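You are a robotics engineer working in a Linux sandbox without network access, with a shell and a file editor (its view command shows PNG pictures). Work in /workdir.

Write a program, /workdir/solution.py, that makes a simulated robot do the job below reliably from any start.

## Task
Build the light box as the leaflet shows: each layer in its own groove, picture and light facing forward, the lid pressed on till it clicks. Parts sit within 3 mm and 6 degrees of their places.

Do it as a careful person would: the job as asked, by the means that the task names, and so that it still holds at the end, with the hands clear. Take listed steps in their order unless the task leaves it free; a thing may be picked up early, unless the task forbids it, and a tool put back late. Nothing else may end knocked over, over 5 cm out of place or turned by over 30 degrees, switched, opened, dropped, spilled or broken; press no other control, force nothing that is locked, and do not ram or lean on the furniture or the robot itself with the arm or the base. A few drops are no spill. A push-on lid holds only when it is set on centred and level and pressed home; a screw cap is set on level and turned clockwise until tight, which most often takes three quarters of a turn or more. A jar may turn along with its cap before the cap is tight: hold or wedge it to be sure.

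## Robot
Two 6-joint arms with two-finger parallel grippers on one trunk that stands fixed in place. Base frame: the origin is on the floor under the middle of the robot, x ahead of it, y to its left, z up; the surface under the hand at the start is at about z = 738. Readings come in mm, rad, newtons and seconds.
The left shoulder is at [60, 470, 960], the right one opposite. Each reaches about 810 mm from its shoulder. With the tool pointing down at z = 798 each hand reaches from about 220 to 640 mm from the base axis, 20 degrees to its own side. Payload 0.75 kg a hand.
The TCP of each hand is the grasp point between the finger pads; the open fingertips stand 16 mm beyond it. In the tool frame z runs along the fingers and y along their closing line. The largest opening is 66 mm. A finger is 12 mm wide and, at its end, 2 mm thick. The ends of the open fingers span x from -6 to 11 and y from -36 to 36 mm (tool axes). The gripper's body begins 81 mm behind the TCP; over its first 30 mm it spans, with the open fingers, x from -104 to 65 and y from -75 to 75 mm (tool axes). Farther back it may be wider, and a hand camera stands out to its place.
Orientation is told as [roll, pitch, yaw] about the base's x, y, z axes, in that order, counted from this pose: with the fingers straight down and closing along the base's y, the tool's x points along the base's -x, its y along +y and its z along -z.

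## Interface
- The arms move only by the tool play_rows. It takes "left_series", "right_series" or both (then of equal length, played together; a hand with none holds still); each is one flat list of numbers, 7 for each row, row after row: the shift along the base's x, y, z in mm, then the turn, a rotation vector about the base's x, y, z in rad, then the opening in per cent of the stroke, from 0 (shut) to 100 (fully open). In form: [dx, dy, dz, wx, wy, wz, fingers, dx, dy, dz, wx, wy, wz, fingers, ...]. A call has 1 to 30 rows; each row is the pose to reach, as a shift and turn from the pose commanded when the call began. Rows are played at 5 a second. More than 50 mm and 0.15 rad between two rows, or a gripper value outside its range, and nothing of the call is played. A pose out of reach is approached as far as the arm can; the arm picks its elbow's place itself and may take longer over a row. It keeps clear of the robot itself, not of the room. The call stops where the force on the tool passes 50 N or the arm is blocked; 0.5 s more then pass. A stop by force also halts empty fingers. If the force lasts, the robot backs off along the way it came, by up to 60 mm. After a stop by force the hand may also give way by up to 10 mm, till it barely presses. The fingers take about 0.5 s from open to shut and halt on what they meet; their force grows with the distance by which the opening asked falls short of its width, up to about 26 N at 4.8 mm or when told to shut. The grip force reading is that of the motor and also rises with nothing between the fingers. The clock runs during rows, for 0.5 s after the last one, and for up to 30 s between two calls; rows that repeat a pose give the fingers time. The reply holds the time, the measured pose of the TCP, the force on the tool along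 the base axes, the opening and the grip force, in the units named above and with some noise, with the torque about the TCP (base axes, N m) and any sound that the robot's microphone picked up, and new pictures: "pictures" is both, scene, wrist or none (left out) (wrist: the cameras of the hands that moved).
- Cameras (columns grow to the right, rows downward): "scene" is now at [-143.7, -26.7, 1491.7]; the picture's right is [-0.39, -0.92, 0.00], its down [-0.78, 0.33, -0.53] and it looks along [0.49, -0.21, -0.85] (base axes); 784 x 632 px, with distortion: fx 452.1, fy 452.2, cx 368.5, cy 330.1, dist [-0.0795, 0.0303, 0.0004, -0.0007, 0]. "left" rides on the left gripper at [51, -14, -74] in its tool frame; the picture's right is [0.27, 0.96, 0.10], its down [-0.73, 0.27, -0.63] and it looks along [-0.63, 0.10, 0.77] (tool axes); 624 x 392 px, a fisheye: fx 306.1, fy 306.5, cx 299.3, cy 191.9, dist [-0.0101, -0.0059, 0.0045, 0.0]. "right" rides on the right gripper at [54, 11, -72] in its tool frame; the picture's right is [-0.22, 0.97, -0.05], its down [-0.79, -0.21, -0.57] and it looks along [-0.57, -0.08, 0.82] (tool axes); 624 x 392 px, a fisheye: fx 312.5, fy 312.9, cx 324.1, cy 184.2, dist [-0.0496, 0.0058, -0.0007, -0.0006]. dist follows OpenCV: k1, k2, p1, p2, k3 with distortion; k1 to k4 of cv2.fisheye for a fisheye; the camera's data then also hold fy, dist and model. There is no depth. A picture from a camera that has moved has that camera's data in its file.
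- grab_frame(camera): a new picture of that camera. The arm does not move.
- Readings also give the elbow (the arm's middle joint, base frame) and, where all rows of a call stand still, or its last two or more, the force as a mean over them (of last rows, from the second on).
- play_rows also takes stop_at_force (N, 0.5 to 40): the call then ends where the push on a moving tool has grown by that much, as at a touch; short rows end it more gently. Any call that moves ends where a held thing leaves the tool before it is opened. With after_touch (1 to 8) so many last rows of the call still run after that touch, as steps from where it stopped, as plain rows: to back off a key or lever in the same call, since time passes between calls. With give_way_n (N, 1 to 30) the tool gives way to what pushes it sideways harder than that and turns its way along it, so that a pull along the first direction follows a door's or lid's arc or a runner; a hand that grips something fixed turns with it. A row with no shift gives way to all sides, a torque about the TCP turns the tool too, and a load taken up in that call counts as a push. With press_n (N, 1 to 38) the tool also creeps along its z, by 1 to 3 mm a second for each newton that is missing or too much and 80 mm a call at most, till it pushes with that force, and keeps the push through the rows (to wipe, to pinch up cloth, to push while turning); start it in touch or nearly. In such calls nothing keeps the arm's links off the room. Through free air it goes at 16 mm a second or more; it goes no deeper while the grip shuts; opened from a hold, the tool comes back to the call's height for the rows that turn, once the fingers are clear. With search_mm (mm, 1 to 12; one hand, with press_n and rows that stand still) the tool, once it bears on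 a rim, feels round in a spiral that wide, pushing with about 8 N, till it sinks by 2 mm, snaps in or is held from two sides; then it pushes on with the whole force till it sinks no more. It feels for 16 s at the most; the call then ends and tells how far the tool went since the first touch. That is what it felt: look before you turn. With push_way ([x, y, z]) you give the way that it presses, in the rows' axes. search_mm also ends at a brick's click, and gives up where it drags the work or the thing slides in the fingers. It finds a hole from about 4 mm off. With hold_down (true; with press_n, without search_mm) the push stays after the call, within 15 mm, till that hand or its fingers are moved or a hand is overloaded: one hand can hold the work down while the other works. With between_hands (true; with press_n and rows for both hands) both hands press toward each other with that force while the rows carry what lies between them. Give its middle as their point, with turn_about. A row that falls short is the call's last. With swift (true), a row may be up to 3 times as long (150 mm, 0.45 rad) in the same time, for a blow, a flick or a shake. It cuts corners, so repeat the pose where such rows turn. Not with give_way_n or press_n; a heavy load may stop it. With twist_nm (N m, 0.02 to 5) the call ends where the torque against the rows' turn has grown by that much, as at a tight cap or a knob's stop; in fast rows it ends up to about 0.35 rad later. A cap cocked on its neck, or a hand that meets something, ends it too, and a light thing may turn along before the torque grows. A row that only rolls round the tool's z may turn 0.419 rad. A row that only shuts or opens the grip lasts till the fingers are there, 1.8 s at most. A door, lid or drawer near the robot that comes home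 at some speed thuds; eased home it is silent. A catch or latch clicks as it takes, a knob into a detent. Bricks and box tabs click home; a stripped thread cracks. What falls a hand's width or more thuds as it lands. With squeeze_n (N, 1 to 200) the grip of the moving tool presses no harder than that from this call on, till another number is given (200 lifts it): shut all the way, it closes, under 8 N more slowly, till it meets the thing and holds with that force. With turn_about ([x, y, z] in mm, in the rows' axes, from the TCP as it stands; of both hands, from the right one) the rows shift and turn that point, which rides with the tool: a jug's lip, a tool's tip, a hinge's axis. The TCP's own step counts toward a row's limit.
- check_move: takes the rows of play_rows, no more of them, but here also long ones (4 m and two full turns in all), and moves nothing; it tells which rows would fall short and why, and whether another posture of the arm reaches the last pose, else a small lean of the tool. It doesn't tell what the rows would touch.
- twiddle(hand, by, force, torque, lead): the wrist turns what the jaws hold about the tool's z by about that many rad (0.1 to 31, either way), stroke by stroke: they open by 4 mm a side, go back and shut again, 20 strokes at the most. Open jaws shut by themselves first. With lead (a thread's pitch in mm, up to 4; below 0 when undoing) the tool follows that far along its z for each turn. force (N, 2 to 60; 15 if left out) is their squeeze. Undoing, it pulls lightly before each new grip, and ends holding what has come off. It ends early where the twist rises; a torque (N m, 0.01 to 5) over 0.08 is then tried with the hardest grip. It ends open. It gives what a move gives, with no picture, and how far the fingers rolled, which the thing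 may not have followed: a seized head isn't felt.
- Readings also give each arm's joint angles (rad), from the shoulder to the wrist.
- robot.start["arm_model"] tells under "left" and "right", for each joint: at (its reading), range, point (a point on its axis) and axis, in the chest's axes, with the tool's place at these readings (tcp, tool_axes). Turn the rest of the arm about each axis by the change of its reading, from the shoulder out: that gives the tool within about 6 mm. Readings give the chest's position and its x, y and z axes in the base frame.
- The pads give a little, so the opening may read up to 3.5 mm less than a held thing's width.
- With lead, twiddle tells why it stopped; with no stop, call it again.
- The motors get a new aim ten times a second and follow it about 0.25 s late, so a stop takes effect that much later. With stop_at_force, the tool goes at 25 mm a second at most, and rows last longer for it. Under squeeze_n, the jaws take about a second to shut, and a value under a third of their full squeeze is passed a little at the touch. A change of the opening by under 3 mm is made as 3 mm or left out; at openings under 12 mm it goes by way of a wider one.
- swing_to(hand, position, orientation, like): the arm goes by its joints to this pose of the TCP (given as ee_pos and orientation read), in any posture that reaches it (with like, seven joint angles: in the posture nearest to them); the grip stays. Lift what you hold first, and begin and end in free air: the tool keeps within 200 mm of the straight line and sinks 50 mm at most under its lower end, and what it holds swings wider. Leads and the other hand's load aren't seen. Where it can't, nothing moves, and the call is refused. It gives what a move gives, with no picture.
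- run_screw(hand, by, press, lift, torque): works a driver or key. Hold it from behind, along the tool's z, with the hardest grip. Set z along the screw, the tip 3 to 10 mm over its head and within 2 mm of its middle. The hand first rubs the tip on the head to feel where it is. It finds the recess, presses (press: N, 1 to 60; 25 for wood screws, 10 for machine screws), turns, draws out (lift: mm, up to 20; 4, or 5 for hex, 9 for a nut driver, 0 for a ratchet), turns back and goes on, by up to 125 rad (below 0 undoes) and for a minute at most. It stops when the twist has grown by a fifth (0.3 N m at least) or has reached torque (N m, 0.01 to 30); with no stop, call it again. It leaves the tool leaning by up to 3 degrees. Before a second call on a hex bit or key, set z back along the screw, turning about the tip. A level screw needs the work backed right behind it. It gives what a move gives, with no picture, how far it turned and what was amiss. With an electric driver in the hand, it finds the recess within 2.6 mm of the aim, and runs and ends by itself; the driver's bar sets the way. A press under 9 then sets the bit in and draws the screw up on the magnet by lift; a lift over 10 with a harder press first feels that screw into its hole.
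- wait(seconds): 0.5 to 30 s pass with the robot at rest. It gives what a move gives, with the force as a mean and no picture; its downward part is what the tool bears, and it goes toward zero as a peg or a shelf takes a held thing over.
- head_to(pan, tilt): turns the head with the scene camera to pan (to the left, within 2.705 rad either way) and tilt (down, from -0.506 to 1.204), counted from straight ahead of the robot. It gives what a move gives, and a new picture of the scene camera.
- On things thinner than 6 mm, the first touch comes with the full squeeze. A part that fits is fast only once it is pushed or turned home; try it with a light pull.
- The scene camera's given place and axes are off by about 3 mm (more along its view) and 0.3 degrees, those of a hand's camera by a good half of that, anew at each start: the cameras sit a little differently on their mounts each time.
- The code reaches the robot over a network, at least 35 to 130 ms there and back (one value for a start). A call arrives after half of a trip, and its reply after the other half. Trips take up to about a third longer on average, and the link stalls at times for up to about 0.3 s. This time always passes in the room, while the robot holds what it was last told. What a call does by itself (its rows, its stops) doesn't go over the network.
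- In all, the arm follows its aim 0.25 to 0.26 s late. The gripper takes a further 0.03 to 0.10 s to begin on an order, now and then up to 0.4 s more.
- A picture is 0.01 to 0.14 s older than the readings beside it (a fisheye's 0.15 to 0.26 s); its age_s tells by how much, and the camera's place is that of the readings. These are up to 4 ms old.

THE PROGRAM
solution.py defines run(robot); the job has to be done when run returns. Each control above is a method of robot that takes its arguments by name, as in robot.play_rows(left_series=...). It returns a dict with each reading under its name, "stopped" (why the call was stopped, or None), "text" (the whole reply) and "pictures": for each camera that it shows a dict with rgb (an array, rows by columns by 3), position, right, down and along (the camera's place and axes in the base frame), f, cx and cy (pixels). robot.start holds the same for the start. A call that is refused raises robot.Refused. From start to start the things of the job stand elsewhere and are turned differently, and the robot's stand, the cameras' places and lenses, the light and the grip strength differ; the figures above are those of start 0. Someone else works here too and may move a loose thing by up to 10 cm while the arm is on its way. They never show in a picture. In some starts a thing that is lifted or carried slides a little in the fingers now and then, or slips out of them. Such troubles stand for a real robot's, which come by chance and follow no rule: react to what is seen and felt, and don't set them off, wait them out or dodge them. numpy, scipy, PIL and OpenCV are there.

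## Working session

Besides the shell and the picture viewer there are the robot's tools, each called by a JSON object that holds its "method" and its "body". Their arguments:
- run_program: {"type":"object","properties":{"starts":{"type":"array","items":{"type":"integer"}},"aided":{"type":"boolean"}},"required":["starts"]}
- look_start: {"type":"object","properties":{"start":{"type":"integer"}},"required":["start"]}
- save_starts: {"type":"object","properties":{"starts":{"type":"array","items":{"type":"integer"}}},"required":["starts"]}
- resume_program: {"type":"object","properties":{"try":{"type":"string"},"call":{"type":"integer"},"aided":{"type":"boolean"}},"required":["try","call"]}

Start 0 reads:
time: 0.0
left_ee_pos: [411.3, 566.9, 1028.2]
left_orientation: [-0.007, 0.033, -0.002]
left_wrist_force: [0.3, 0.8, -0.5]
left_wrist_torque: [-0.02, 0.08, -0.01]
left_grip_width: 66.0
left_grasp_force: 0.1
left_joint angles: [-0.269, 0.044, 0.0, 1.625, -0.003, 1.508, -0.271]
left_elbow: [129.9, 489.0, 1257.0]
right_ee_pos: [374.7, -433.1, 1036.5]
right_orientation: [-0.002, 0.009, 0.0]
right_wrist_force: [0.2, -0.4, -0.6]
right_wrist_torque: [0.01, -0.04, 0.02]
right_grip_width: 66.0
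right_grasp_force: 0.1
right_joint angles: [0.117, -0.129, 0.0, 1.796, -0.002, 1.484, 0.117]
right_elbow: [80.0, -468.0, 1264.9]
chest position: [0.1, 0.1, 959.9]
chest axes: [[1.0, -0.0005, 0.0], [0.0005, 1.0, 0.0], [0.0, 0.0, 1.0]]
head pan, tilt: [-0.4, 1.014]
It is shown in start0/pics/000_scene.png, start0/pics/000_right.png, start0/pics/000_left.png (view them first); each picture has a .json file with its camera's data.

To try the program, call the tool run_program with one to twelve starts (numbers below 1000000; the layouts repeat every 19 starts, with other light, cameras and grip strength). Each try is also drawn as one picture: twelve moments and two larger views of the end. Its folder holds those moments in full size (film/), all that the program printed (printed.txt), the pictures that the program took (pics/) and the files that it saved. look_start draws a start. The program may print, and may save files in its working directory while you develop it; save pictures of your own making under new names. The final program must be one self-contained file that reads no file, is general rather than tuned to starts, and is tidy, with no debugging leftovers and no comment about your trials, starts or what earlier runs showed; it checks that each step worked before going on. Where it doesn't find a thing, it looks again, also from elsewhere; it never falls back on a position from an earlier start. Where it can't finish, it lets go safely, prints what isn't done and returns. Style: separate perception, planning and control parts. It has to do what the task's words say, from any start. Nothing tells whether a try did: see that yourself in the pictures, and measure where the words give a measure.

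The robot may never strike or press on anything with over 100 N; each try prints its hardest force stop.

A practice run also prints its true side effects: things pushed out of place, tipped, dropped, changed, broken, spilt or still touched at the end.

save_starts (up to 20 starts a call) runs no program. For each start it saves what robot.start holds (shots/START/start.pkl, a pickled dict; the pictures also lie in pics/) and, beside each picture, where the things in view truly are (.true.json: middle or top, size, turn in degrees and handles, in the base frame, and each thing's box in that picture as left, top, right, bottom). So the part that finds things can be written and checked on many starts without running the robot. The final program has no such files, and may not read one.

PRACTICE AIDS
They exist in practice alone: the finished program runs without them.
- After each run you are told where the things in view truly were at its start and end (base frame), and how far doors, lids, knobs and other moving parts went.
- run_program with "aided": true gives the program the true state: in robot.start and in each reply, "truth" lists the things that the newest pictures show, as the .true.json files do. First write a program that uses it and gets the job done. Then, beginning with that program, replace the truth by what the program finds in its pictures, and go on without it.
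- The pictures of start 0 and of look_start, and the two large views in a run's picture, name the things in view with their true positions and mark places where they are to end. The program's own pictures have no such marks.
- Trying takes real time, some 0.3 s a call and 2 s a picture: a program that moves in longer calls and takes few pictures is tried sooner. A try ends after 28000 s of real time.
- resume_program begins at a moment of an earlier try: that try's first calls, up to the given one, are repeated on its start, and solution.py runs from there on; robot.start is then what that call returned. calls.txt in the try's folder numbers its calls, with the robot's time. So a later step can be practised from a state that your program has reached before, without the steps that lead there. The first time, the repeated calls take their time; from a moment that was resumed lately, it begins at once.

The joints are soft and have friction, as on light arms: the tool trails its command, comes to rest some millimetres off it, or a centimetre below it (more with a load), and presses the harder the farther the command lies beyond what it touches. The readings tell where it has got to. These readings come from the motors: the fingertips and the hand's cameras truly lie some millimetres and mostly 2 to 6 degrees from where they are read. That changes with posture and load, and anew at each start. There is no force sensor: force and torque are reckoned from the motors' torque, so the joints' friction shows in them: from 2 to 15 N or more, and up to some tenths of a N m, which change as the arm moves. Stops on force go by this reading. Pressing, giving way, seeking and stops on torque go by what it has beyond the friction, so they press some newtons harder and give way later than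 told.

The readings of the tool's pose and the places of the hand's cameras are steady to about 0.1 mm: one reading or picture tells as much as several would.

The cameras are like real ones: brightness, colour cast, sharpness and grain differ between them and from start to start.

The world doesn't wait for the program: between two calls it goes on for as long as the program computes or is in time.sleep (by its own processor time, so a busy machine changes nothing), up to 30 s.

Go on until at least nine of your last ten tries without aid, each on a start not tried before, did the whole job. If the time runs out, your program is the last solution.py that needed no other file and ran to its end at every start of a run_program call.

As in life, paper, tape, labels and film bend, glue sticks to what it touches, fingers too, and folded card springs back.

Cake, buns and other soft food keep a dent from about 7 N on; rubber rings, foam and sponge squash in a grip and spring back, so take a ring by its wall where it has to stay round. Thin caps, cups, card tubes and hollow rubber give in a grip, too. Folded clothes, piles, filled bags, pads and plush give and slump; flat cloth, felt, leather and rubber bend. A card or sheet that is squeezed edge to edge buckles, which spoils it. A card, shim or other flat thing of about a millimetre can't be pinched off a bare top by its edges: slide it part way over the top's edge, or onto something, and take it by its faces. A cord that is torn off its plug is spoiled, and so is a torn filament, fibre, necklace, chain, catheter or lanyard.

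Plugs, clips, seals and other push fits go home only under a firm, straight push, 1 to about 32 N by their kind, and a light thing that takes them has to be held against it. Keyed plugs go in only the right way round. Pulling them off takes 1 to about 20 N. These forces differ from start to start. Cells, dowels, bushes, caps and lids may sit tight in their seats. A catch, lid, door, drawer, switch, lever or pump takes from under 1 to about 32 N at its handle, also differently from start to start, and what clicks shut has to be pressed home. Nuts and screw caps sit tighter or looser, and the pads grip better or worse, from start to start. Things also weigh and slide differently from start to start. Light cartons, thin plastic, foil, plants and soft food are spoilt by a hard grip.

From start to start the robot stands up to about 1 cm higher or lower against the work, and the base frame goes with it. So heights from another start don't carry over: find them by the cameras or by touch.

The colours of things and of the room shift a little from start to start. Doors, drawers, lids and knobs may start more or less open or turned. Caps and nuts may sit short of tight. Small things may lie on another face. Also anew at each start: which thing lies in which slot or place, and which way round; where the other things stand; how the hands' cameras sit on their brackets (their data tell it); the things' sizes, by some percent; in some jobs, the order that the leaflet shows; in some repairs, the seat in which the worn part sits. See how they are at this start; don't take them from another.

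```bash
cd /workdir && ls -laR . | head -50 && cat start0/pics/*.json && nproc && free -g && python3 -c "import cv2, numpy, scipy; print(cv2.__version__, numpy.__version__, scipy.__version__)"
```

```text
.:
total 16
drwxr-xr-x  4 agent agent 4096 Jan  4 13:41 .
drwxr-xr-x 22 root  root  4096 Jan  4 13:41 ..
drwxr-xr-x  2 agent agent 4096 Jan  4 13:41 pics
drwxr-xr-x  3 agent agent 4096 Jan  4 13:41 start0

./pics:
total 8
drwxr-xr-x 2 agent agent 4096 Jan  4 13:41 .
drwxr-xr-x 4 agent agent 4096 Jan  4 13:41 ..

./start0:
total 12
drwxr-xr-x 3 agent agent 4096 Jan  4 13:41 .
drwxr-xr-x 4 agent agent 4096 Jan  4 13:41 ..
drwxr-xr-x 2 agent agent 4096 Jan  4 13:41 pics

./start0/pics:
total 1440
drwxr-xr-x 2 agent agent   4096 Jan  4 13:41 .
drwxr-xr-x 3 agent agent   4096 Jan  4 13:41 ..
-rw-r--r-- 1 agent agent    271 Jan  1  1970 000_left.json
-rw-r--r-- 1 agent agent 390682 Jan  1  1970 000_left.png
-rw-r--r-- 1 agent agent    276 Jan  1  1970 000_right.json
-rw-r--r-- 1 agent agent 316197 Jan  1  1970 000_right.png
-rw-r--r-- 1 agent agent    276 Jan  1  1970 000_scene.json
-rw-r--r-- 1 agent agent 737297 Jan  1  1970 000_scene.png
{"position": [363.1, 554.2, 1104.4], "right": [-0.2748, 0.9565, -0.0977], "down": [0.7478, 0.2765, 0.6035], "along": [0.6044, 0.0927, -0.7913], "f": 306.1, "cx": 299.3, "cy": 191.9, "fy": 306.5, "dist": [-0.0101, -0.0059, 0.0045, 0.0], "model": "fisheye", "age_s": 0.162}{"position": [320.1, -421.2, 1109.1], "right": [0.2177, 0.9748, 0.0494], "down": [0.7979, -0.2069, 0.5662], "along": [0.5622, -0.0839, -0.8227], "f": 312.5, "cx": 324.1, "cy": 184.2, "fy": 312.9, "dist": [-0.0496, 0.0058, -0.0007, -0.0006], "model": "fisheye", "age_s": 0.245}{"position": [-143.7, -26.7, 1491.7], "right": [-0.3901, -0.9208, 0.0], "down": [-0.7821, 0.3313, -0.5278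], "along": [0.486, -0.2059, -0.8494], "f": 452.1, "cx": 368.5, "cy": 330.1, "fy": 452.2, "dist": [-0.0795, 0.0303, 0.0004, -0.0007, 0], "model": "radial", "age_s": 0.082}2
               total        used        free      shared  buff/cache   available
Mem:               3           0           3           0           0           3
Swap:              0           0           0
4.12.0 2.3.5 1.16.1
```

View /workdir/start0/pics/000_scene.png

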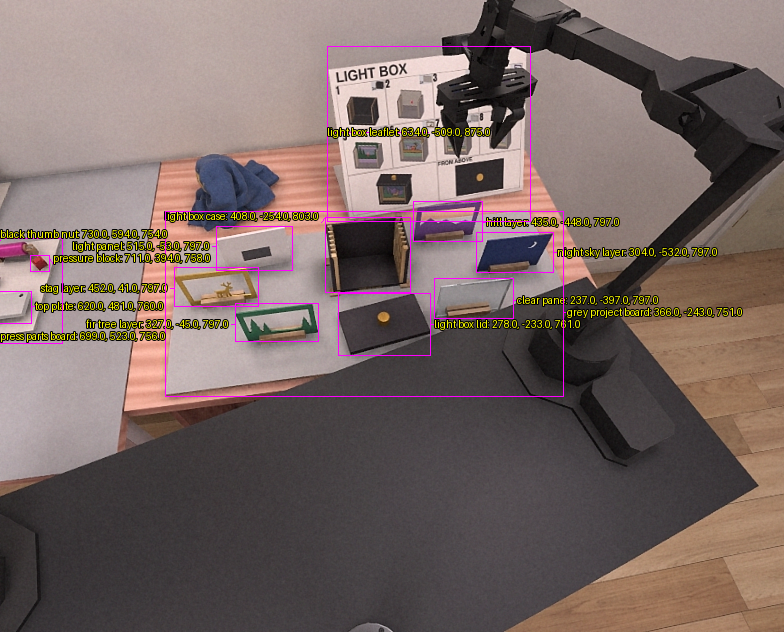

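View /workdir/start0/pics/000_right.png

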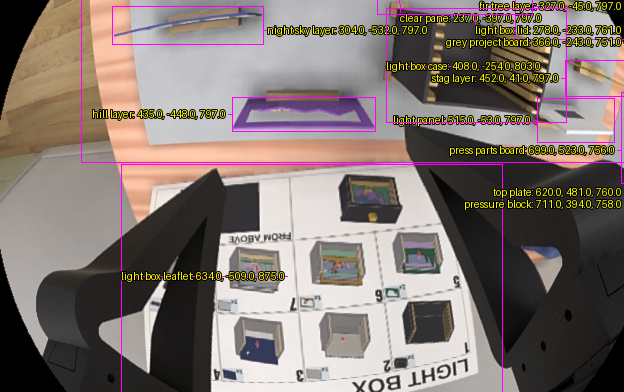

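View /workdir/start0/pics/000_left.png

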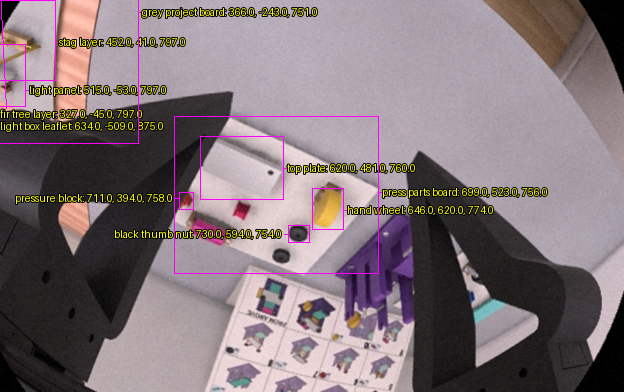

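{"method": "save_starts", "body": {"starts": [0,1,2,3,4,5,6,7,8,9,10,11,12,13,14,15,16,17,18,19]}}

```text
shots/0: start.pkl, pics/000_scene.true.json, pics/000_right.true.json, pics/000_left.true.json
shots/1: start.pkl, pics/000_scene.true.json, pics/000_right.true.json, pics/000_left.true.json
shots/2: start.pkl, pics/000_scene.true.json, pics/000_right.true.json, pics/000_left.true.json
shots/3: start.pkl, pics/000_scene.true.json, pics/000_right.true.json, pics/000_left.true.json
shots/4: start.pkl, pics/000_scene.true.json, pics/000_right.true.json, pics/000_left.true.json
shots/5: start.pkl, pics/000_scene.true.json, pics/000_right.true.json, pics/000_left.true.json
shots/6: start.pkl, pics/000_scene.true.json, pics/000_right.true.json, pics/000_left.true.json
shots/7: start.pkl, pics/000_scene.true.json, pics/000_right.true.json, pics/000_left.true.json
shots/8: start.pkl, pics/000_scene.true.json, pics/000_right.true.json, pics/000_left.true.json
shots/9: start.pkl, pics/000_scene.true.json, pics/000_right.true.json, pics/000_left.true.json
shots/10: start.pkl, pics/000_scene.true.json, pics/000_right.true.json, pics/000_left.true.json
shots/11: start.pkl, pics/000_scene.true.json, pics/000_right.true.json, pics/000_left.true.json
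shots/12: start.pkl, pics/000_scene.true.json, pics/000_right.true.json, pics/000_left.true.json
shots/13: start.pkl, pics/000_scene.true.json, pics/000_right.true.json, pics/000_left.true.json
shots/14: start.pkl, pics/000_scene.true.json, pics/000_right.true.json, pics/000_left.true.json
shots/15: start.pkl, pics/000_scene.true.json, pics/000_right.true.json, pics/000_left.true.json
shots/16: start.pkl, pics/000_scene.true.json, pics/000_right.true.json, pics/000_left.true.json
shots/17: start.pkl, pics/000_scene.true.json, pics/000_right.true.json, pics/000_left.true.json
shots/18: start.pkl, pics/000_scene.true.json, pics/000_right.true.json, pics/000_left.true.json
shots/19: start.pkl, pics/000_scene.true.json, pics/000_right.true.json, pics/000_left.true.json
```

```bash
cd /workdir && ls -la shots/0 shots/0/pics && cat shots/0/pics/000_scene.true.json && python3 -c "
import pickle
d=pickle.load(open('shots/0/start.pkl','rb'))
for k,v in d.items():
    if k=='pictures':
        for c,p in v.items():
            print(c,{a:(b if a!='rgb' else b.shape) for a,b in p.items()})
    else: print(k,repr(v))
"
```

```text
shots/0:
total 2904
drwxr-xr-x  3 agent agent    4096 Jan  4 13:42 .
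drwxr-xr-x 22 agent agent    4096 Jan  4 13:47 ..
drwxr-xr-x  2 agent agent    4096 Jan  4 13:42 pics
-rw-r--r--  1 agent agent 2959175 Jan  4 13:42 start.pkl

shots/0/pics:
total 1468
drwxr-xr-x 2 agent agent   4096 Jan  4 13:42 .
drwxr-xr-x 3 agent agent   4096 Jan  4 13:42 ..
-rw-r--r-- 1 agent agent    271 Jan  1  1970 000_left.json
-rw-r--r-- 1 agent agent 394877 Jan  1  1970 000_left.png
-rw-r--r-- 1 agent agent   2489 Jan  1  1970 000_left.true.json
-rw-r--r-- 1 agent agent    276 Jan  1  1970 000_right.json
-rw-r--r-- 1 agent agent 306404 Jan  1  1970 000_right.png
-rw-r--r-- 1 agent agent   2571 Jan  1  1970 000_right.true.json
-rw-r--r-- 1 agent agent    276 Jan  1  1970 000_scene.json
-rw-r--r-- 1 agent agent 763034 Jan  1  1970 000_scene.png
-rw-r--r-- 1 agent agent   2608 Jan  1  1970 000_scene.true.json
{"time_s": 0.0, "things": [{"name": "fir tree layer", "centre": [327.0, -45.0, 797.0], "size": [134.0, 2.0, 100.0], "yaw": -104.0, "tilt": 2, "foot_top_z": [747.0, 847.0], "box": [235, 303, 318, 341]}, {"name": "light panel", "centre": [515.0, -53.0, 797.0], "size": [134.0, 6.0, 100.0], "yaw": 81.0, "tilt": 0, "foot_top_z": [747.0, 847.0], "box": [216, 226, 292, 270]}, {"name": "stag layer", "centre": [452.0, 41.0, 797.0], "size": [134.0, 2.0, 100.0], "yaw": -105.0, "tilt": 3, "foot_top_z": [747.0, 847.0], "box": [174, 267, 258, 306]}, {"name": "hill layer", "centre": [435.0, -448.0, 797.0], "size": [134.0, 2.0, 100.0], "yaw": -105.0, "tilt": 2, "foot_top_z": [747.0, 847.0], "box": [413, 201, 482, 241]}, {"name": "clear pane", "centre": [237.0, -397.0, 797.0], "size": [134.0, 2.0, 100.0], "yaw": -105.0, "tilt": 0, "foot_top_z": [747.0, 847.0], "box": [434, 278, 513, 318]}, {"name": "night sky layer", "centre": [304.0, -532.0, 797.0], "size": [134.0, 2.0, 100.0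], "yaw": -105.0, "tilt": 3, "foot_top_z": [747.0, 847.0], "box": [476, 232, 553, 272]}, {"name": "light box lid", "centre": [278.0, -233.0, 761.0], "size": [159.0, 93.0, 29.0], "yaw": 84.0, "tilt": 0, "foot_top_z": [747.0, 776.0], "box": [338, 293, 430, 355]}, {"name": "light box case", "centre": [408.0, -254.0, 803.0], "size": [150.0, 84.0, 112.0], "yaw": -105.0, "tilt": 0, "foot_top_z": [747.0, 859.0], "box": [325, 217, 410, 292]}, {"name": "light box leaflet", "centre": [634.0, -509.0, 875.0], "size": [433.0, 198.0, 273.0], "yaw": -99.0, "tilt": 0, "foot_top_z": [738.0, 1012.0], "box": [327, 46, 530, 221]}, {"name": "grey project board", "centre": [366.0, -243.0, 751.0], "size": [802.0, 353.0, 26.0], "yaw": -105.0, "tilt": 0, "foot_top_z": [738.0, 764.0], "box": [165, 211, 563, 396]}, {"name": "hand wheel", "centre": [646.0, 620.0, 774.0], "size": [55.0, 55.0, 20.0], "yaw": 167.0, "tilt": 90, "foot_top_z": [746.0, 801.0]}, {"name": "top plate", "centre": [620.0, 481.0, 760.0], "size": [121.0, 57.0, 10.0], "yaw": -105.0, "tilt": 0, "foot_top_z": [755.0, 765.0], "box": [-39, 291, 31, 323]}, {"name": "press parts board", "centre": [699.0, 523.0, 756.0], "size": [283.0, 253.0, 34.0], "yaw": -105.0, "tilt": 0, "foot_top_z": [738.0, 773.0], "box": [-53, 238, 62, 343]}, {"name": "black thumb nut", "centre": [730.0, 594.0, 754.0], "size": [32.0, 32.0, 15.0], "yaw": -105.0, "tilt": 0, "foot_top_z": [747.0, 761.0], "box": [-53, 279, -46, 292]}, {"name": "pressure block", "centre": [711.0, 394.0, 758.0], "size": [21.0, 22.0, 23.0], "yaw": -63.0, "tilt": 0, "foot_top_z": [747.0, 770.0], "box": [30, 255, 49, 271]}]}stopped None
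text 'time: 0.0\nleft_ee_pos: [411.3, 566.9, 1028.2]\nleft_orientation: [-0.007, 0.033, -0.002]\nleft_wrist_force: [0.3, 0.8, -0.5]\nleft_wrist_torque: [-0.02, 0.08, -0.01]\nleft_grip_width: 66.0\nleft_grasp_force: 0.1\nleft_joint angles: [-0.269, 0.044, 0.0, 1.625, -0.003, 1.508, -0.271]\nleft_elbow: [129.9, 489.0, 1257.0]\nright_ee_pos: [374.7, -433.1, 1036.5]\nright_orientation: [-0.002, 0.009, 0.0]\nright_wrist_force: [0.2, -0.4, -0.6]\nright_wrist_torque: [0.01, -0.04, 0.02]\nright_grip_width: 66.0\nright_grasp_force: 0.1\nright_joint angles: [0.117, -0.129, 0.0, 1.796, -0.002, 1.484, 0.117]\nright_elbow: [80.0, -468.0, 1264.9]\nchest position: [0.1, 0.1, 959.9]\nchest axes: [[1.0, -0.0005, 0.0], [0.0005, 1.0, 0.0], [0.0, 0.0, 1.0]]\nhead pan, tilt: [-0.4, 1.014]'
time 0.0
left_ee_pos [411.3, 566.9, 1028.2]
left_orientation [-0.007, 0.033, -0.002]
left_wrist_force [0.3, 0.8, -0.5]
left_wrist_torque [-0.02, 0.08, -0.01]
left_grip_width 66.0
left_grasp_force 0.1
left_joint angles [-0.269, 0.044, 0.0, 1.625, -0.003, 1.508, -0.271]
left_elbow [129.9, 489.0, 1257.0]
right_ee_pos [374.7, -433.1, 1036.5]
right_orientation [-0.002, 0.009, 0.0]
right_wrist_force [0.2, -0.4, -0.6]
right_wrist_torque [0.01, -0.04, 0.02]
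right_grip_width 66.0
right_grasp_force 0.1
right_joint angles [0.117, -0.129, 0.0, 1.796, -0.002, 1.484, 0.117]
right_elbow [80.0, -468.0, 1264.9]
chest position [0.1, 0.1, 959.9]
chest axes [[1.0, -0.0005, 0.0], [0.0005, 1.0, 0.0], [0.0, 0.0, 1.0]]
head pan, tilt [-0.4, 1.014]
scene {'position': array([-143.7,  -26.7, 1491.7]), 'right': array([-0.3901, -0.9208,  0.    ]), 'down': array([-0.7821,  0.3313, -0.5278]), 'along': array([ 0.486 , -0.2059, -0.8494]), 'f': 452.1, 'cx': 368.5, 'cy': 330.1, 'fy': 452.2, 'dist': array([-0.0795,  0.0303,  0.0004, -0.0007,  0.    ]), 'model': 'radial', 'age_s': 0.082, 'rgb': (632, 784, 3)}
right {'position': array([ 320.1, -421.2, 1109.1]), 'right': array([0.2177, 0.9748, 0.0494]), 'down': array([ 0.7979, -0.2069,  0.5662]), 'along': array([ 0.5622, -0.0839, -0.8227]), 'f': 312.5, 'cx': 324.1, 'cy': 184.2, 'fy': 312.9, 'dist': array([-0.0496,  0.0058, -0.0007, -0.0006]), 'model': 'fisheye', 'age_s': 0.245, 'rgb': (392, 624, 3)}
left {'position': array([ 363.1,  554.2, 1104.4]), 'right': array([-0.2748,  0.9565, -0.0977]), 'down': array([0.7478, 0.2765, 0.6035]), 'along': array([ 0.6044,  0.0927, -0.7913]), 'f': 306.1, 'cx': 299.3, 'cy': 191.9, 'fy': 306.5, 'dist': array([-0.0101, -0.0059,  0.0045,  0.    ]), 'model': 'fisheye', 'age_s': 0.162, 'rgb': (392, 624, 3)}
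arm_model {'left': {'at': [-0.26878, 0.04346, 0.0, 1.6256, -0.00314, 1.50709, -0.27], 'range': [[-3.05433, 3.05433], [-1.81514, 1.22173], [0.0, 0.0], [0.03491, 3.10669], [-3.05433, 3.05433], [-1.8326, 2.19911], [-3.05433, 3.05433]], 'point': [[60.0, 470.0, -48.1], [60.0, 470.0, 0.0], [60.0, 470.0, 0.0], [129.9, 489.3, 297.1], [321.8, 542.1, 277.5], [417.8, 568.5, 267.7], [414.2, 567.9, 163.0]], 'axis': [[0.0, 0.0, -1.0], [-0.2655, 0.9641, 0.0], [0.0, 0.0, 0.0], [-0.2655, 0.9641, 0.0], [-0.9595, -0.2642, 0.0981], [-0.2652, 0.9642, 0.0031], [0.0341, 0.0062, 0.9994]], 'slides': [False, False, False, False, False, False, False], 'tcp': [411.0, 567.3, 68.1], 'tool_axes': [[-0.9994, 0.0008, 0.0333], [0.0006, 1.0, -0.0062], [-0.0333, -0.0062, -0.9994]]}, 'right': {'at': [0.11694, -0.12881, 0.0, 1.79629, -0.00122, 1.48388, 0.11624], 'range': [[-3.05433, 3.05433], [-1.81514, 1.22173], [0.0, 0.0], [0.03491, 3.10669], [-3.05433, 3.05433], [-1.8326, 2.19911], [-3.05433, 3.05433]], 'point': [[60.0, -470.0, -48.0], [60.0, -470.0, 0.0], [60.0, -470.0, 0.0], [80.4, -467.6, 305.2], [278.1, -444.4, 285.9], [376.9, -432.7, 276.2], [375.9, -433.0, 171.5]], 'axis': [[0.0, 0.0, 1.0], [-0.1167, 0.9932, 0.0], [0.0, 0.0, 0.0], [-0.1167, 0.9932, 0.0], [0.9885, 0.1162, -0.0964], [-0.1169, 0.9931, -0.0013], [-0.0094, -0.0024, -1.0]], 'slides': [False, False, False, False, False, False, False], 'tcp': [375.1, -433.2, 76.5], 'tool_axes': [[-1.0, 0.0, 0.0086], [-0.0001, 1.0, -0.0024], [-0.0086, -0.0024, -1.0]]}}
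```

```bash
cd /workdir && mkdir -p tmp && python3 -c "
import cv2,numpy as np
for g in range(5):
    ims=[cv2.imread(f'shots/{i}/pics/000_scene.png') for i in range(g*4,g*4+4)]
    for i,im in enumerate(ims): print(im.shape); cv2.putText(im,str(g*4+i),(10,600),0,1,(0,255,255),2)
    cv2.imwrite(f'tmp/m{g}.png',np.vstack([np.hstack(ims[:2]),np.hstack(ims[2:])]))
"
```

```text
(632, 784, 3)
(632, 784, 3)
(632, 784, 3)
(632, 784, 3)
(632, 784, 3)
(632, 784, 3)
(632, 784, 3)
(632, 784, 3)
(632, 784, 3)
(632, 784, 3)
(632, 784, 3)
(632, 784, 3)
(632, 784, 3)
(632, 784, 3)
(632, 784, 3)
(632, 784, 3)
(632, 784, 3)
(632, 784, 3)
(632, 784, 3)
(632, 784, 3)
```

View /workdir/tmp/m0.png

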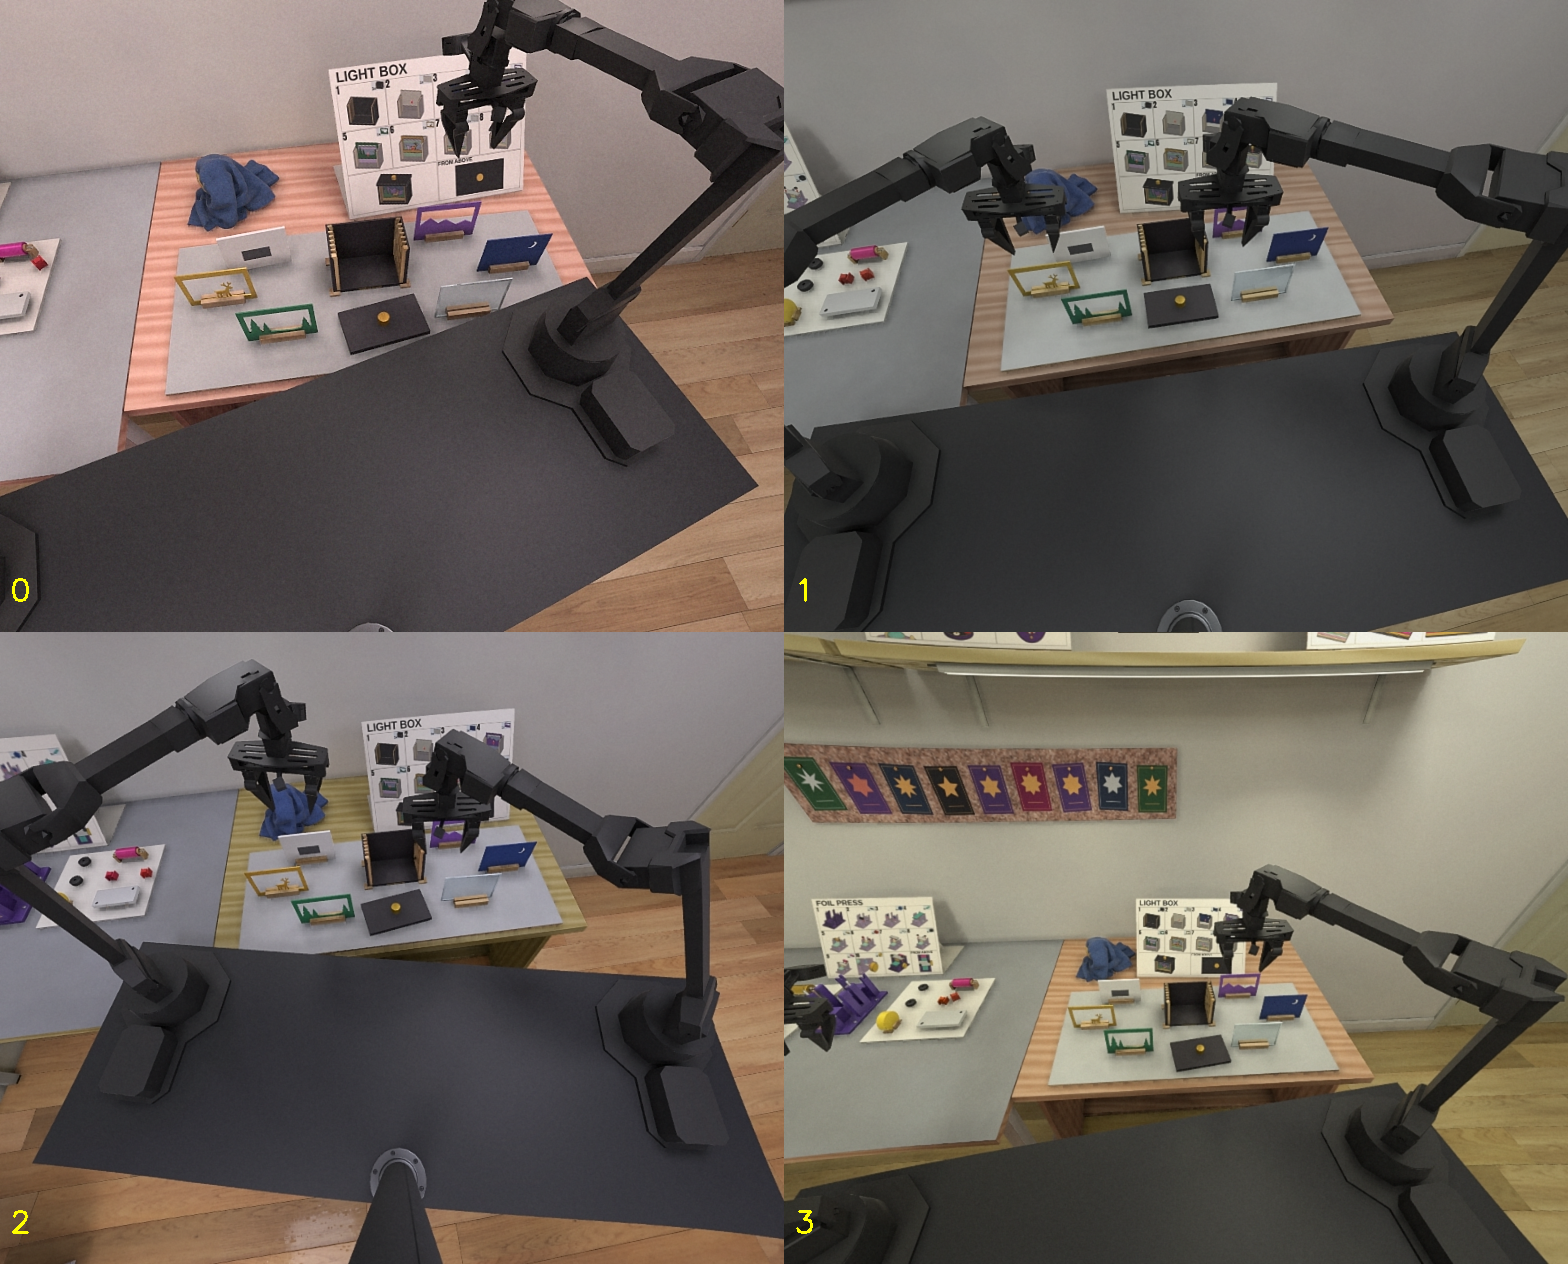

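View /workdir/tmp/m1.png

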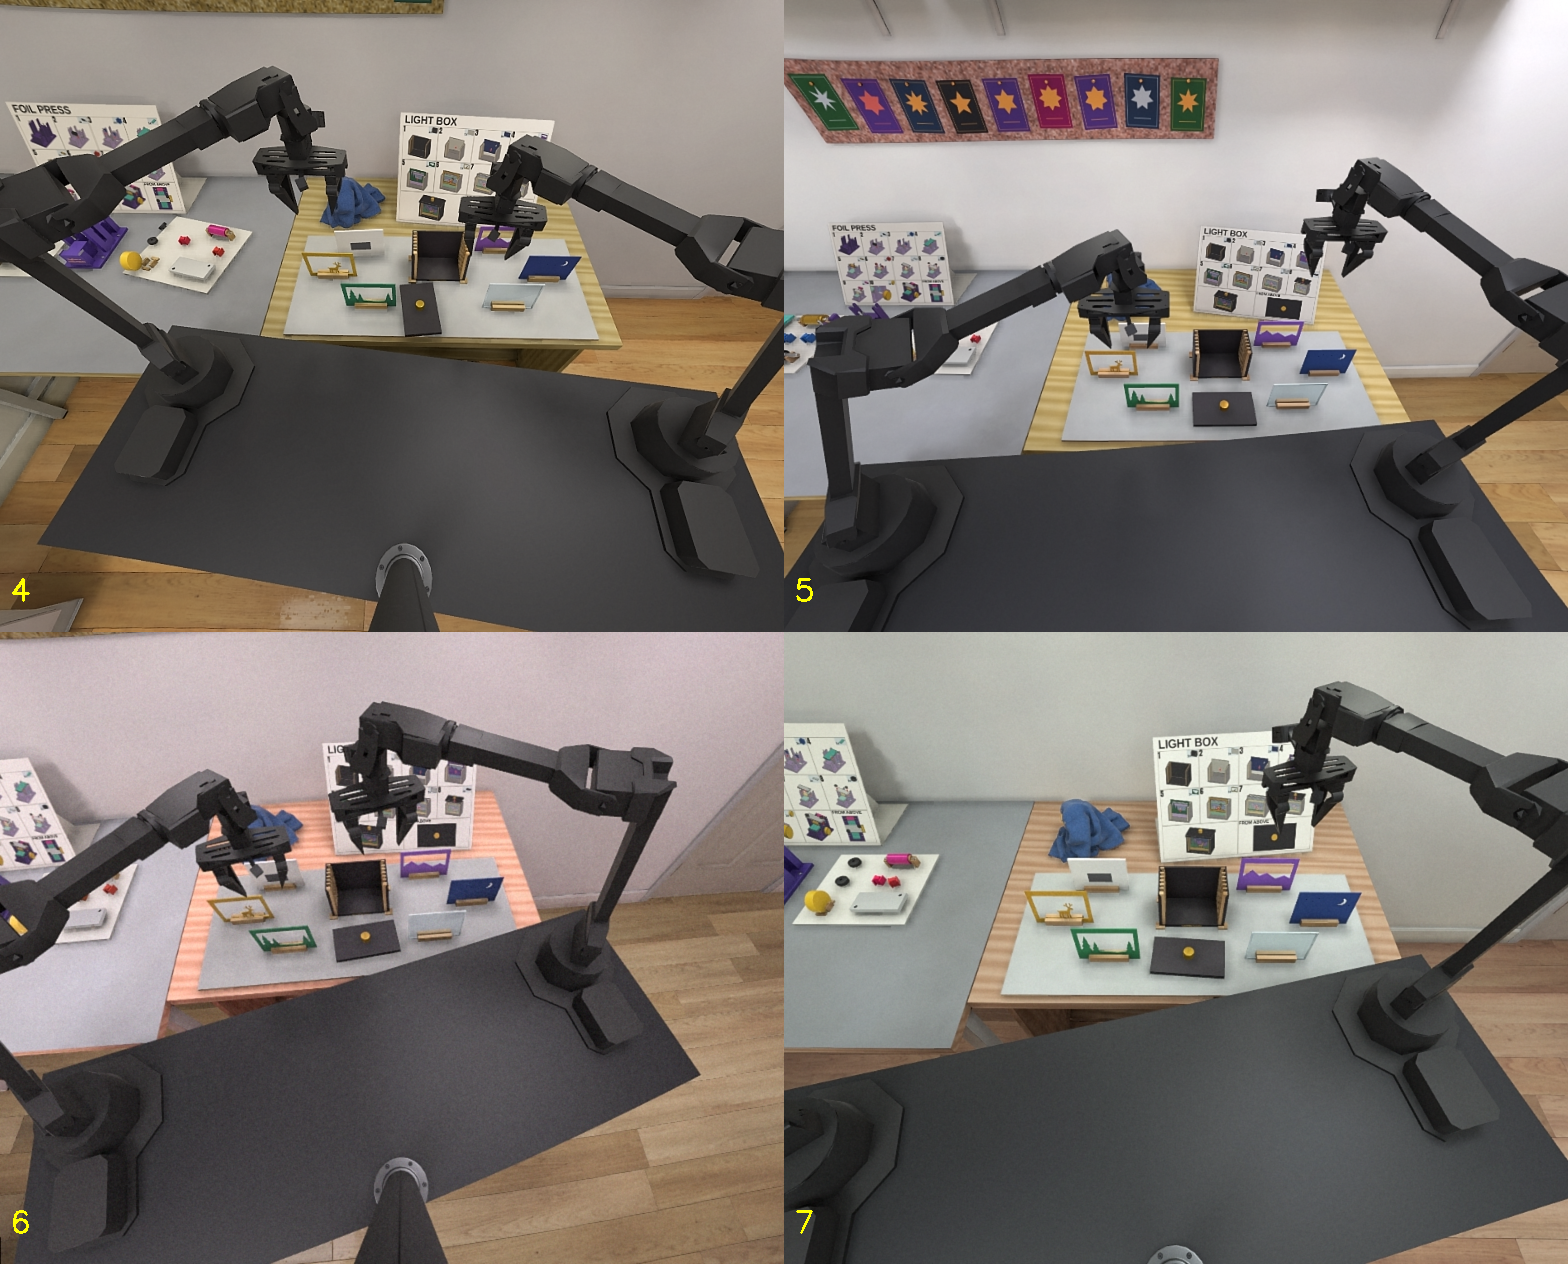

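View /workdir/tmp/m2.png

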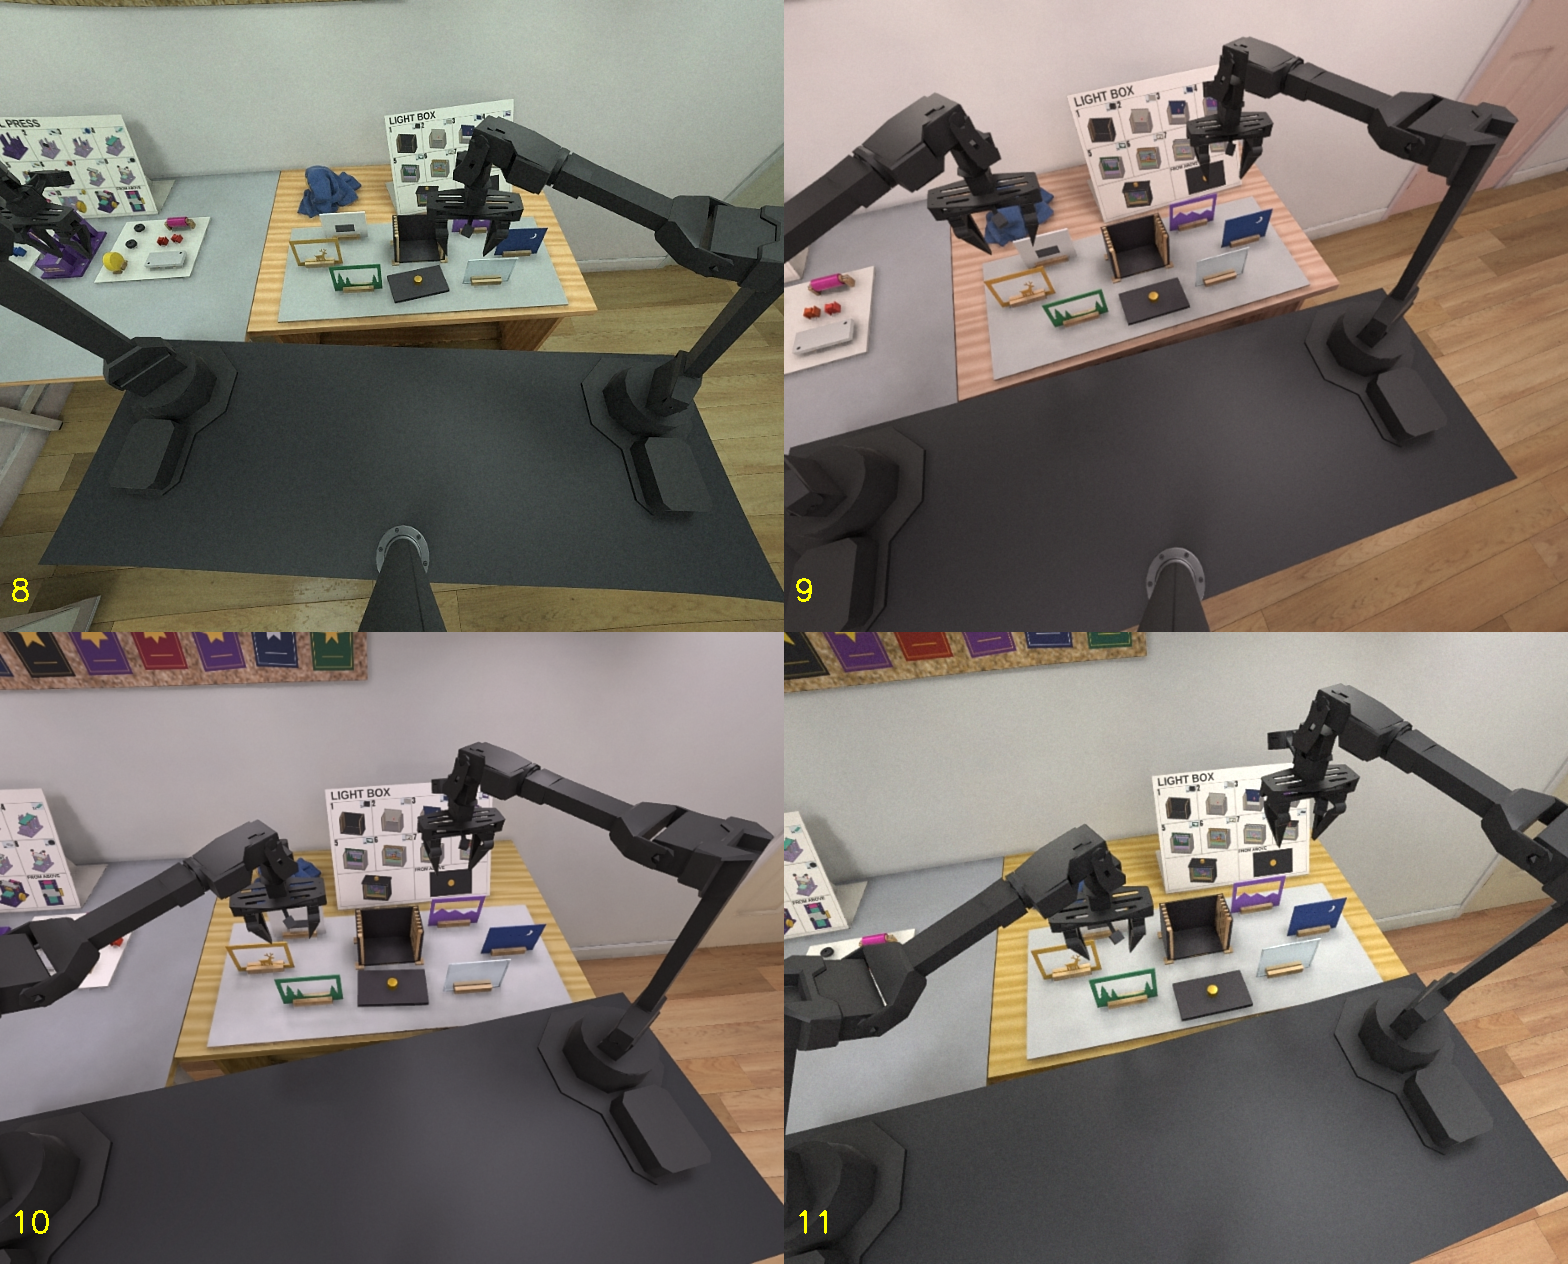

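```bash
cd /workdir && python3 -c "
import json,pickle
for i in range(20):
    t=json.load(open(f'shots/{i}/pics/000_scene.true.json'))['things']
    d=pickle.load(open(f'shots/{i}/start.pkl','rb'))
    print('---',i,d['left_ee_pos'],d['right_ee_pos'],d['head pan, tilt'],d['pictures']['scene']['position'])
    for o in t:
        if any(k in o['name'] for k in ['layer','light','pane','project']):
            print('  ',o['name'][:12].ljust(12),*[int(x) for x in o['centre']],'|',*[int(x) for x in o['size']],'|',int(o['yaw']),o['tilt'],*[int(x) for x in o['foot_top_z']])
" | awk '{printf "%s\n",$0}' | head -120
```

```text
--- 0 [411.3, 566.9, 1028.2] [374.7, -433.1, 1036.5] [-0.4, 1.014] [-143.7  -26.7 1491.7]
   fir tree lay 327 -45 797 | 134 2 100 | -104 2 747 847
   light panel  515 -53 797 | 134 6 100 | 81 0 747 847
   stag layer   452 41 797 | 134 2 100 | -105 3 747 847
   hill layer   435 -448 797 | 134 2 100 | -105 2 747 847
   clear pane   237 -397 797 | 134 2 100 | -105 0 747 847
   night sky la 304 -532 797 | 134 2 100 | -105 3 747 847
   light box li 278 -233 761 | 159 93 29 | 84 0 747 776
   light box ca 408 -254 803 | 150 84 112 | -105 0 747 859
   light box le 634 -509 875 | 433 198 273 | -99 0 738 1012
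   grey project 366 -243 751 | 802 353 26 | -105 0 738 764
--- 1 [379.7, 176.0, 1000.7] [322.0, -147.2, 1026.8] [-0.162, 0.986] [-137.4  -11.4 1493.7]
   fir tree lay 375 102 803 | 133 2 100 | -89 2 753 853
   light panel  564 140 803 | 133 6 100 | 93 0 753 852
   stag layer   473 218 803 | 133 2 100 | -89 3 753 852
   hill layer   585 -257 803 | 133 2 100 | -89 2 753 853
   clear pane   382 -260 803 | 133 2 100 | -89 0 753 852
   night sky la 482 -372 803 | 133 2 100 | -89 3 753 852
   light box li 383 -75 767 | 158 92 29 | 91 0 753 781
   light box ca 508 -77 808 | 149 84 111 | -89 0 753 864
   grey project 465 -78 757 | 799 352 26 | -89 0 744 770
--- 2 [347.3, 233.9, 1085.4] [351.2, -42.3, 995.0] [0.077, 1.031] [-139.6    5.2 1490.6]
   fir tree lay 317 219 798 | 137 2 103 | -78 2 747 849
   light panel  515 302 798 | 137 6 103 | 102 0 747 849
   stag layer   391 355 798 | 137 2 103 | -78 3 747 849
   hill layer   601 -99 798 | 137 2 103 | -77 2 747 849
   clear pane   409 -134 798 | 137 2 103 | -80 4 747 849
   night sky la 521 -237 798 | 137 2 103 | -78 3 747 849
   light box li 353 49 761 | 162 95 29 | 112 0 747 776
   light box ca 487 66 804 | 153 86 114 | -78 0 747 861
   grey project 444 57 751 | 820 361 26 | -78 0 738 764
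   light box le 777 -48 872 | 426 195 269 | -75 0 738 1007
--- 3 [381.5, 637.1, 984.2] [362.6, -265.8, 1084.0] [-0.161, 0.675] [-122.2  -13.8 1518.3]
   fir tree lay 420 3 800 | 130 2 97 | -96 2 751 848
   light panel  621 19 800 | 130 6 97 | 84 0 751 848
   stag layer   525 104 800 | 130 2 97 | -96 3 751 848
   hill layer   581 -369 800 | 130 2 97 | -96 2 751 848
   clear pane   382 -348 800 | 130 2 97 | -96 1 751 848
   night sky la 468 -469 800 | 130 2 97 | -96 3 751 848
   light box li 382 -189 765 | 154 90 28 | 91 0 751 779
   light box ca 524 -186 805 | 146 82 109 | -96 0 751 860
   grey project 483 -181 755 | 780 344 25 | -96 0 743 768
--- 4 [338.3, 246.5, 1088.0] [339.2, -101.6, 1016.1] [0.133, 0.993] [-137.5    9.3 1493.3]
   fir tree lay 352 166 794 | 138 2 104 | -83 2 742 846
   light panel  534 229 794 | 138 6 104 | 101 0 742 846
   stag layer   441 296 794 | 138 2 104 | -83 3 742 846
   hill layer   606 -182 794 | 138 2 104 | -83 2 742 846
   clear pane   398 -207 794 | 138 2 104 | -83 2 742 846
   night sky la 511 -313 794 | 138 2 104 | -83 3 742 846
   light box li 359 32 757 | 164 96 30 | -167 0 742 772
   light box ca 508 -5 800 | 155 87 116 | -83 0 742 858
   grey project 464 -10 746 | 830 366 27 | -83 0 733 760
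--- 5 [286.5, 47.3, 1039.1] [384.5, -356.5, 1110.2] [-0.082, 0.737] [-123.8   -6.9 1513.1]
   fir tree lay 322 18 788 | 130 2 98 | -94 2 739 837
   light panel  523 41 788 | 130 6 98 | 86 0 739 837
   stag layer   429 122 788 | 130 2 98 | -94 3 739 837
   hill layer   496 -350 788 | 130 2 98 | -94 3 739 837
   clear pane   294 -335 788 | 130 2 98 | -94 0 739 837
   night sky la 385 -454 788 | 130 2 98 | -94 3 739 837
   light box li 298 -157 753 | 155 90 28 | 86 0 739 767
   light box ca 433 -168 794 | 146 82 109 | -94 0 739 848
   grey project 391 -164 743 | 783 345 25 | -94 0 731 756
   light box le 703 -332 854 | 390 179 247 | -103 0 731 977
--- 6 [343.6, 86.6, 997.5] [322.6, -146.0, 1054.0] [-0.337, 1.063] [-145.1  -21.7 1488.6]
   fir tree lay 351 100 799 | 134 2 100 | -104 2 748 849
   light panel  561 89 799 | 134 6 100 | 77 0 748 849
   stag layer   474 188 799 | 134 2 100 | -103 3 748 849
   hill layer   466 -301 799 | 134 2 100 | -103 2 748 849
   clear pane   269 -254 799 | 134 2 100 | -103 2 748 849
   night sky la 337 -388 799 | 134 2 100 | -103 3 748 849
   light box li 312 -86 763 | 159 93 29 | -98 0 748 777
   light box ca 436 -107 804 | 150 84 112 | -103 0 748 860
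   grey project 394 -97 753 | 802 353 26 | -103 0 740 766
   light box le 671 -306 869 | 410 188 259 | -105 0 740 999
--- 7 [388.3, 629.6, 1057.4] [387.3, -365.7, 1041.1] [-0.23, 0.96] [-136.8  -16.5 1495.6]
   fir tree lay 367 13 805 | 136 2 102 | -103 3 754 856
   light panel  578 2 805 | 136 6 102 | 76 0 754 856
   stag layer   494 102 805 | 136 2 102 | -104 3 754 856
   hill layer   484 -394 805 | 136 2 102 | -104 2 754 856
   clear pane   278 -345 805 | 136 2 102 | -104 2 754 856
   night sky la 353 -483 805 | 136 2 102 | -104 3 754 856
   light box li 325 -157 769 | 161 94 29 | 72 0 754 783
   light box ca 450 -197 811 | 152 85 114 | -104 0 754 868
   grey project 407 -186 759 | 816 359 26 | -104 0 746 772
   light box le 712 -384 878 | 420 193 265 | -97 0 746 1011
--- 8 [307.7, 734.5, 989.8] [274.7, -92.4, 1055.2] [0.035, 1.018] [-138.4    2.3 1491.6]
   fir tree lay 392 144 804 | 132 2 99 | -84 2 754 853
   light panel  588 203 804 | 132 6 99 | 96 0 754 853
   stag layer   479 267 804 | 132 2 99 | -84 3 754 853
   hill layer   631 -192 804 | 132 2 99 | -84 2 754 853
   clear pane   428 -214 804 | 132 2 99 | -84 0 754 853
   night sky la 541 -316 804 | 132 2 99 | -84 3 754 853
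   light box li 412 -21 768 | 157 92 28 | 107 0 754 782
   light box ca 536 -22 809 | 148 83 111 | -84 0 754 864
   grey project 494 -26 758 | 794 350 26 | -84 0 745 771
--- 9 [333.5, 118.7, 1050.1] [419.0, -289.0, 1028.0] [-0.295, 1.049] [-143.3  -19.3 1489.5]
   fir tree lay 349 70 794 | 132 2 99 | -87 2 744 844
   light panel  552 116 794 | 132 6 99 | 92 0 744 844
   stag layer   447 187 794 | 132 2 99 | -88 3 744 844
   hill layer   567 -281 794 | 132 2 99 | -88 2 744 844
   clear pane   365 -289 794 | 132 2 99 | -88 0 744 844
   night sky la 470 -399 794 | 132 2 99 | -88 0 744 844
   light box li 348 -110 759 | 157 92 28 | 92 0 744 773
   light box ca 485 -105 800 | 149 83 111 | -88 0 744 855
   grey project 443 -106 749 | 795 350 26 | -88 0 736 761
   light box le 777 -257 876 | 444 204 280 | -85 0 736 1016
--- 10 [350.4, 50.8, 993.4] [413.4, -282.5, 1037.7] [-0.227, 0.871] [-131.9  -17.4 1502.3]
   fir tree lay 351 33 796 | 137 2 103 | -97 2 745 848
   light panel  566 45 796 | 137 6 103 | 83 0 745 848
   stag layer   467 136 796 | 137 2 103 | -97 3 745 848
   hill layer   512 -362 796 | 137 2 103 | -97 2 745 848
   clear pane   307 -335 796 | 137 2 103 | -97 1 745 848
   night sky la 390 -464 796 | 137 2 103 | -97 3 745 848
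   light box li 347 -152 760 | 162 95 29 | 79 0 745 774
   light box ca 460 -168 802 | 153 86 114 | -97 0 745 859
   grey project 416 -162 750 | 820 361 26 | -97 0 736 763
   light box le 723 -296 877 | 444 204 280 | -95 0 736 1017
--- 11 [289.8, -9.2, 989.5] [350.9, -351.6, 1098.4] [-0.279, 0.923] [-135.6  -20.4 1498.3]
   fir tree lay 335 -22 792 | 133 2 100 | -93 2 742 842
   light panel  539 4 792 | 133 6 100 | 87 0 742 842
```

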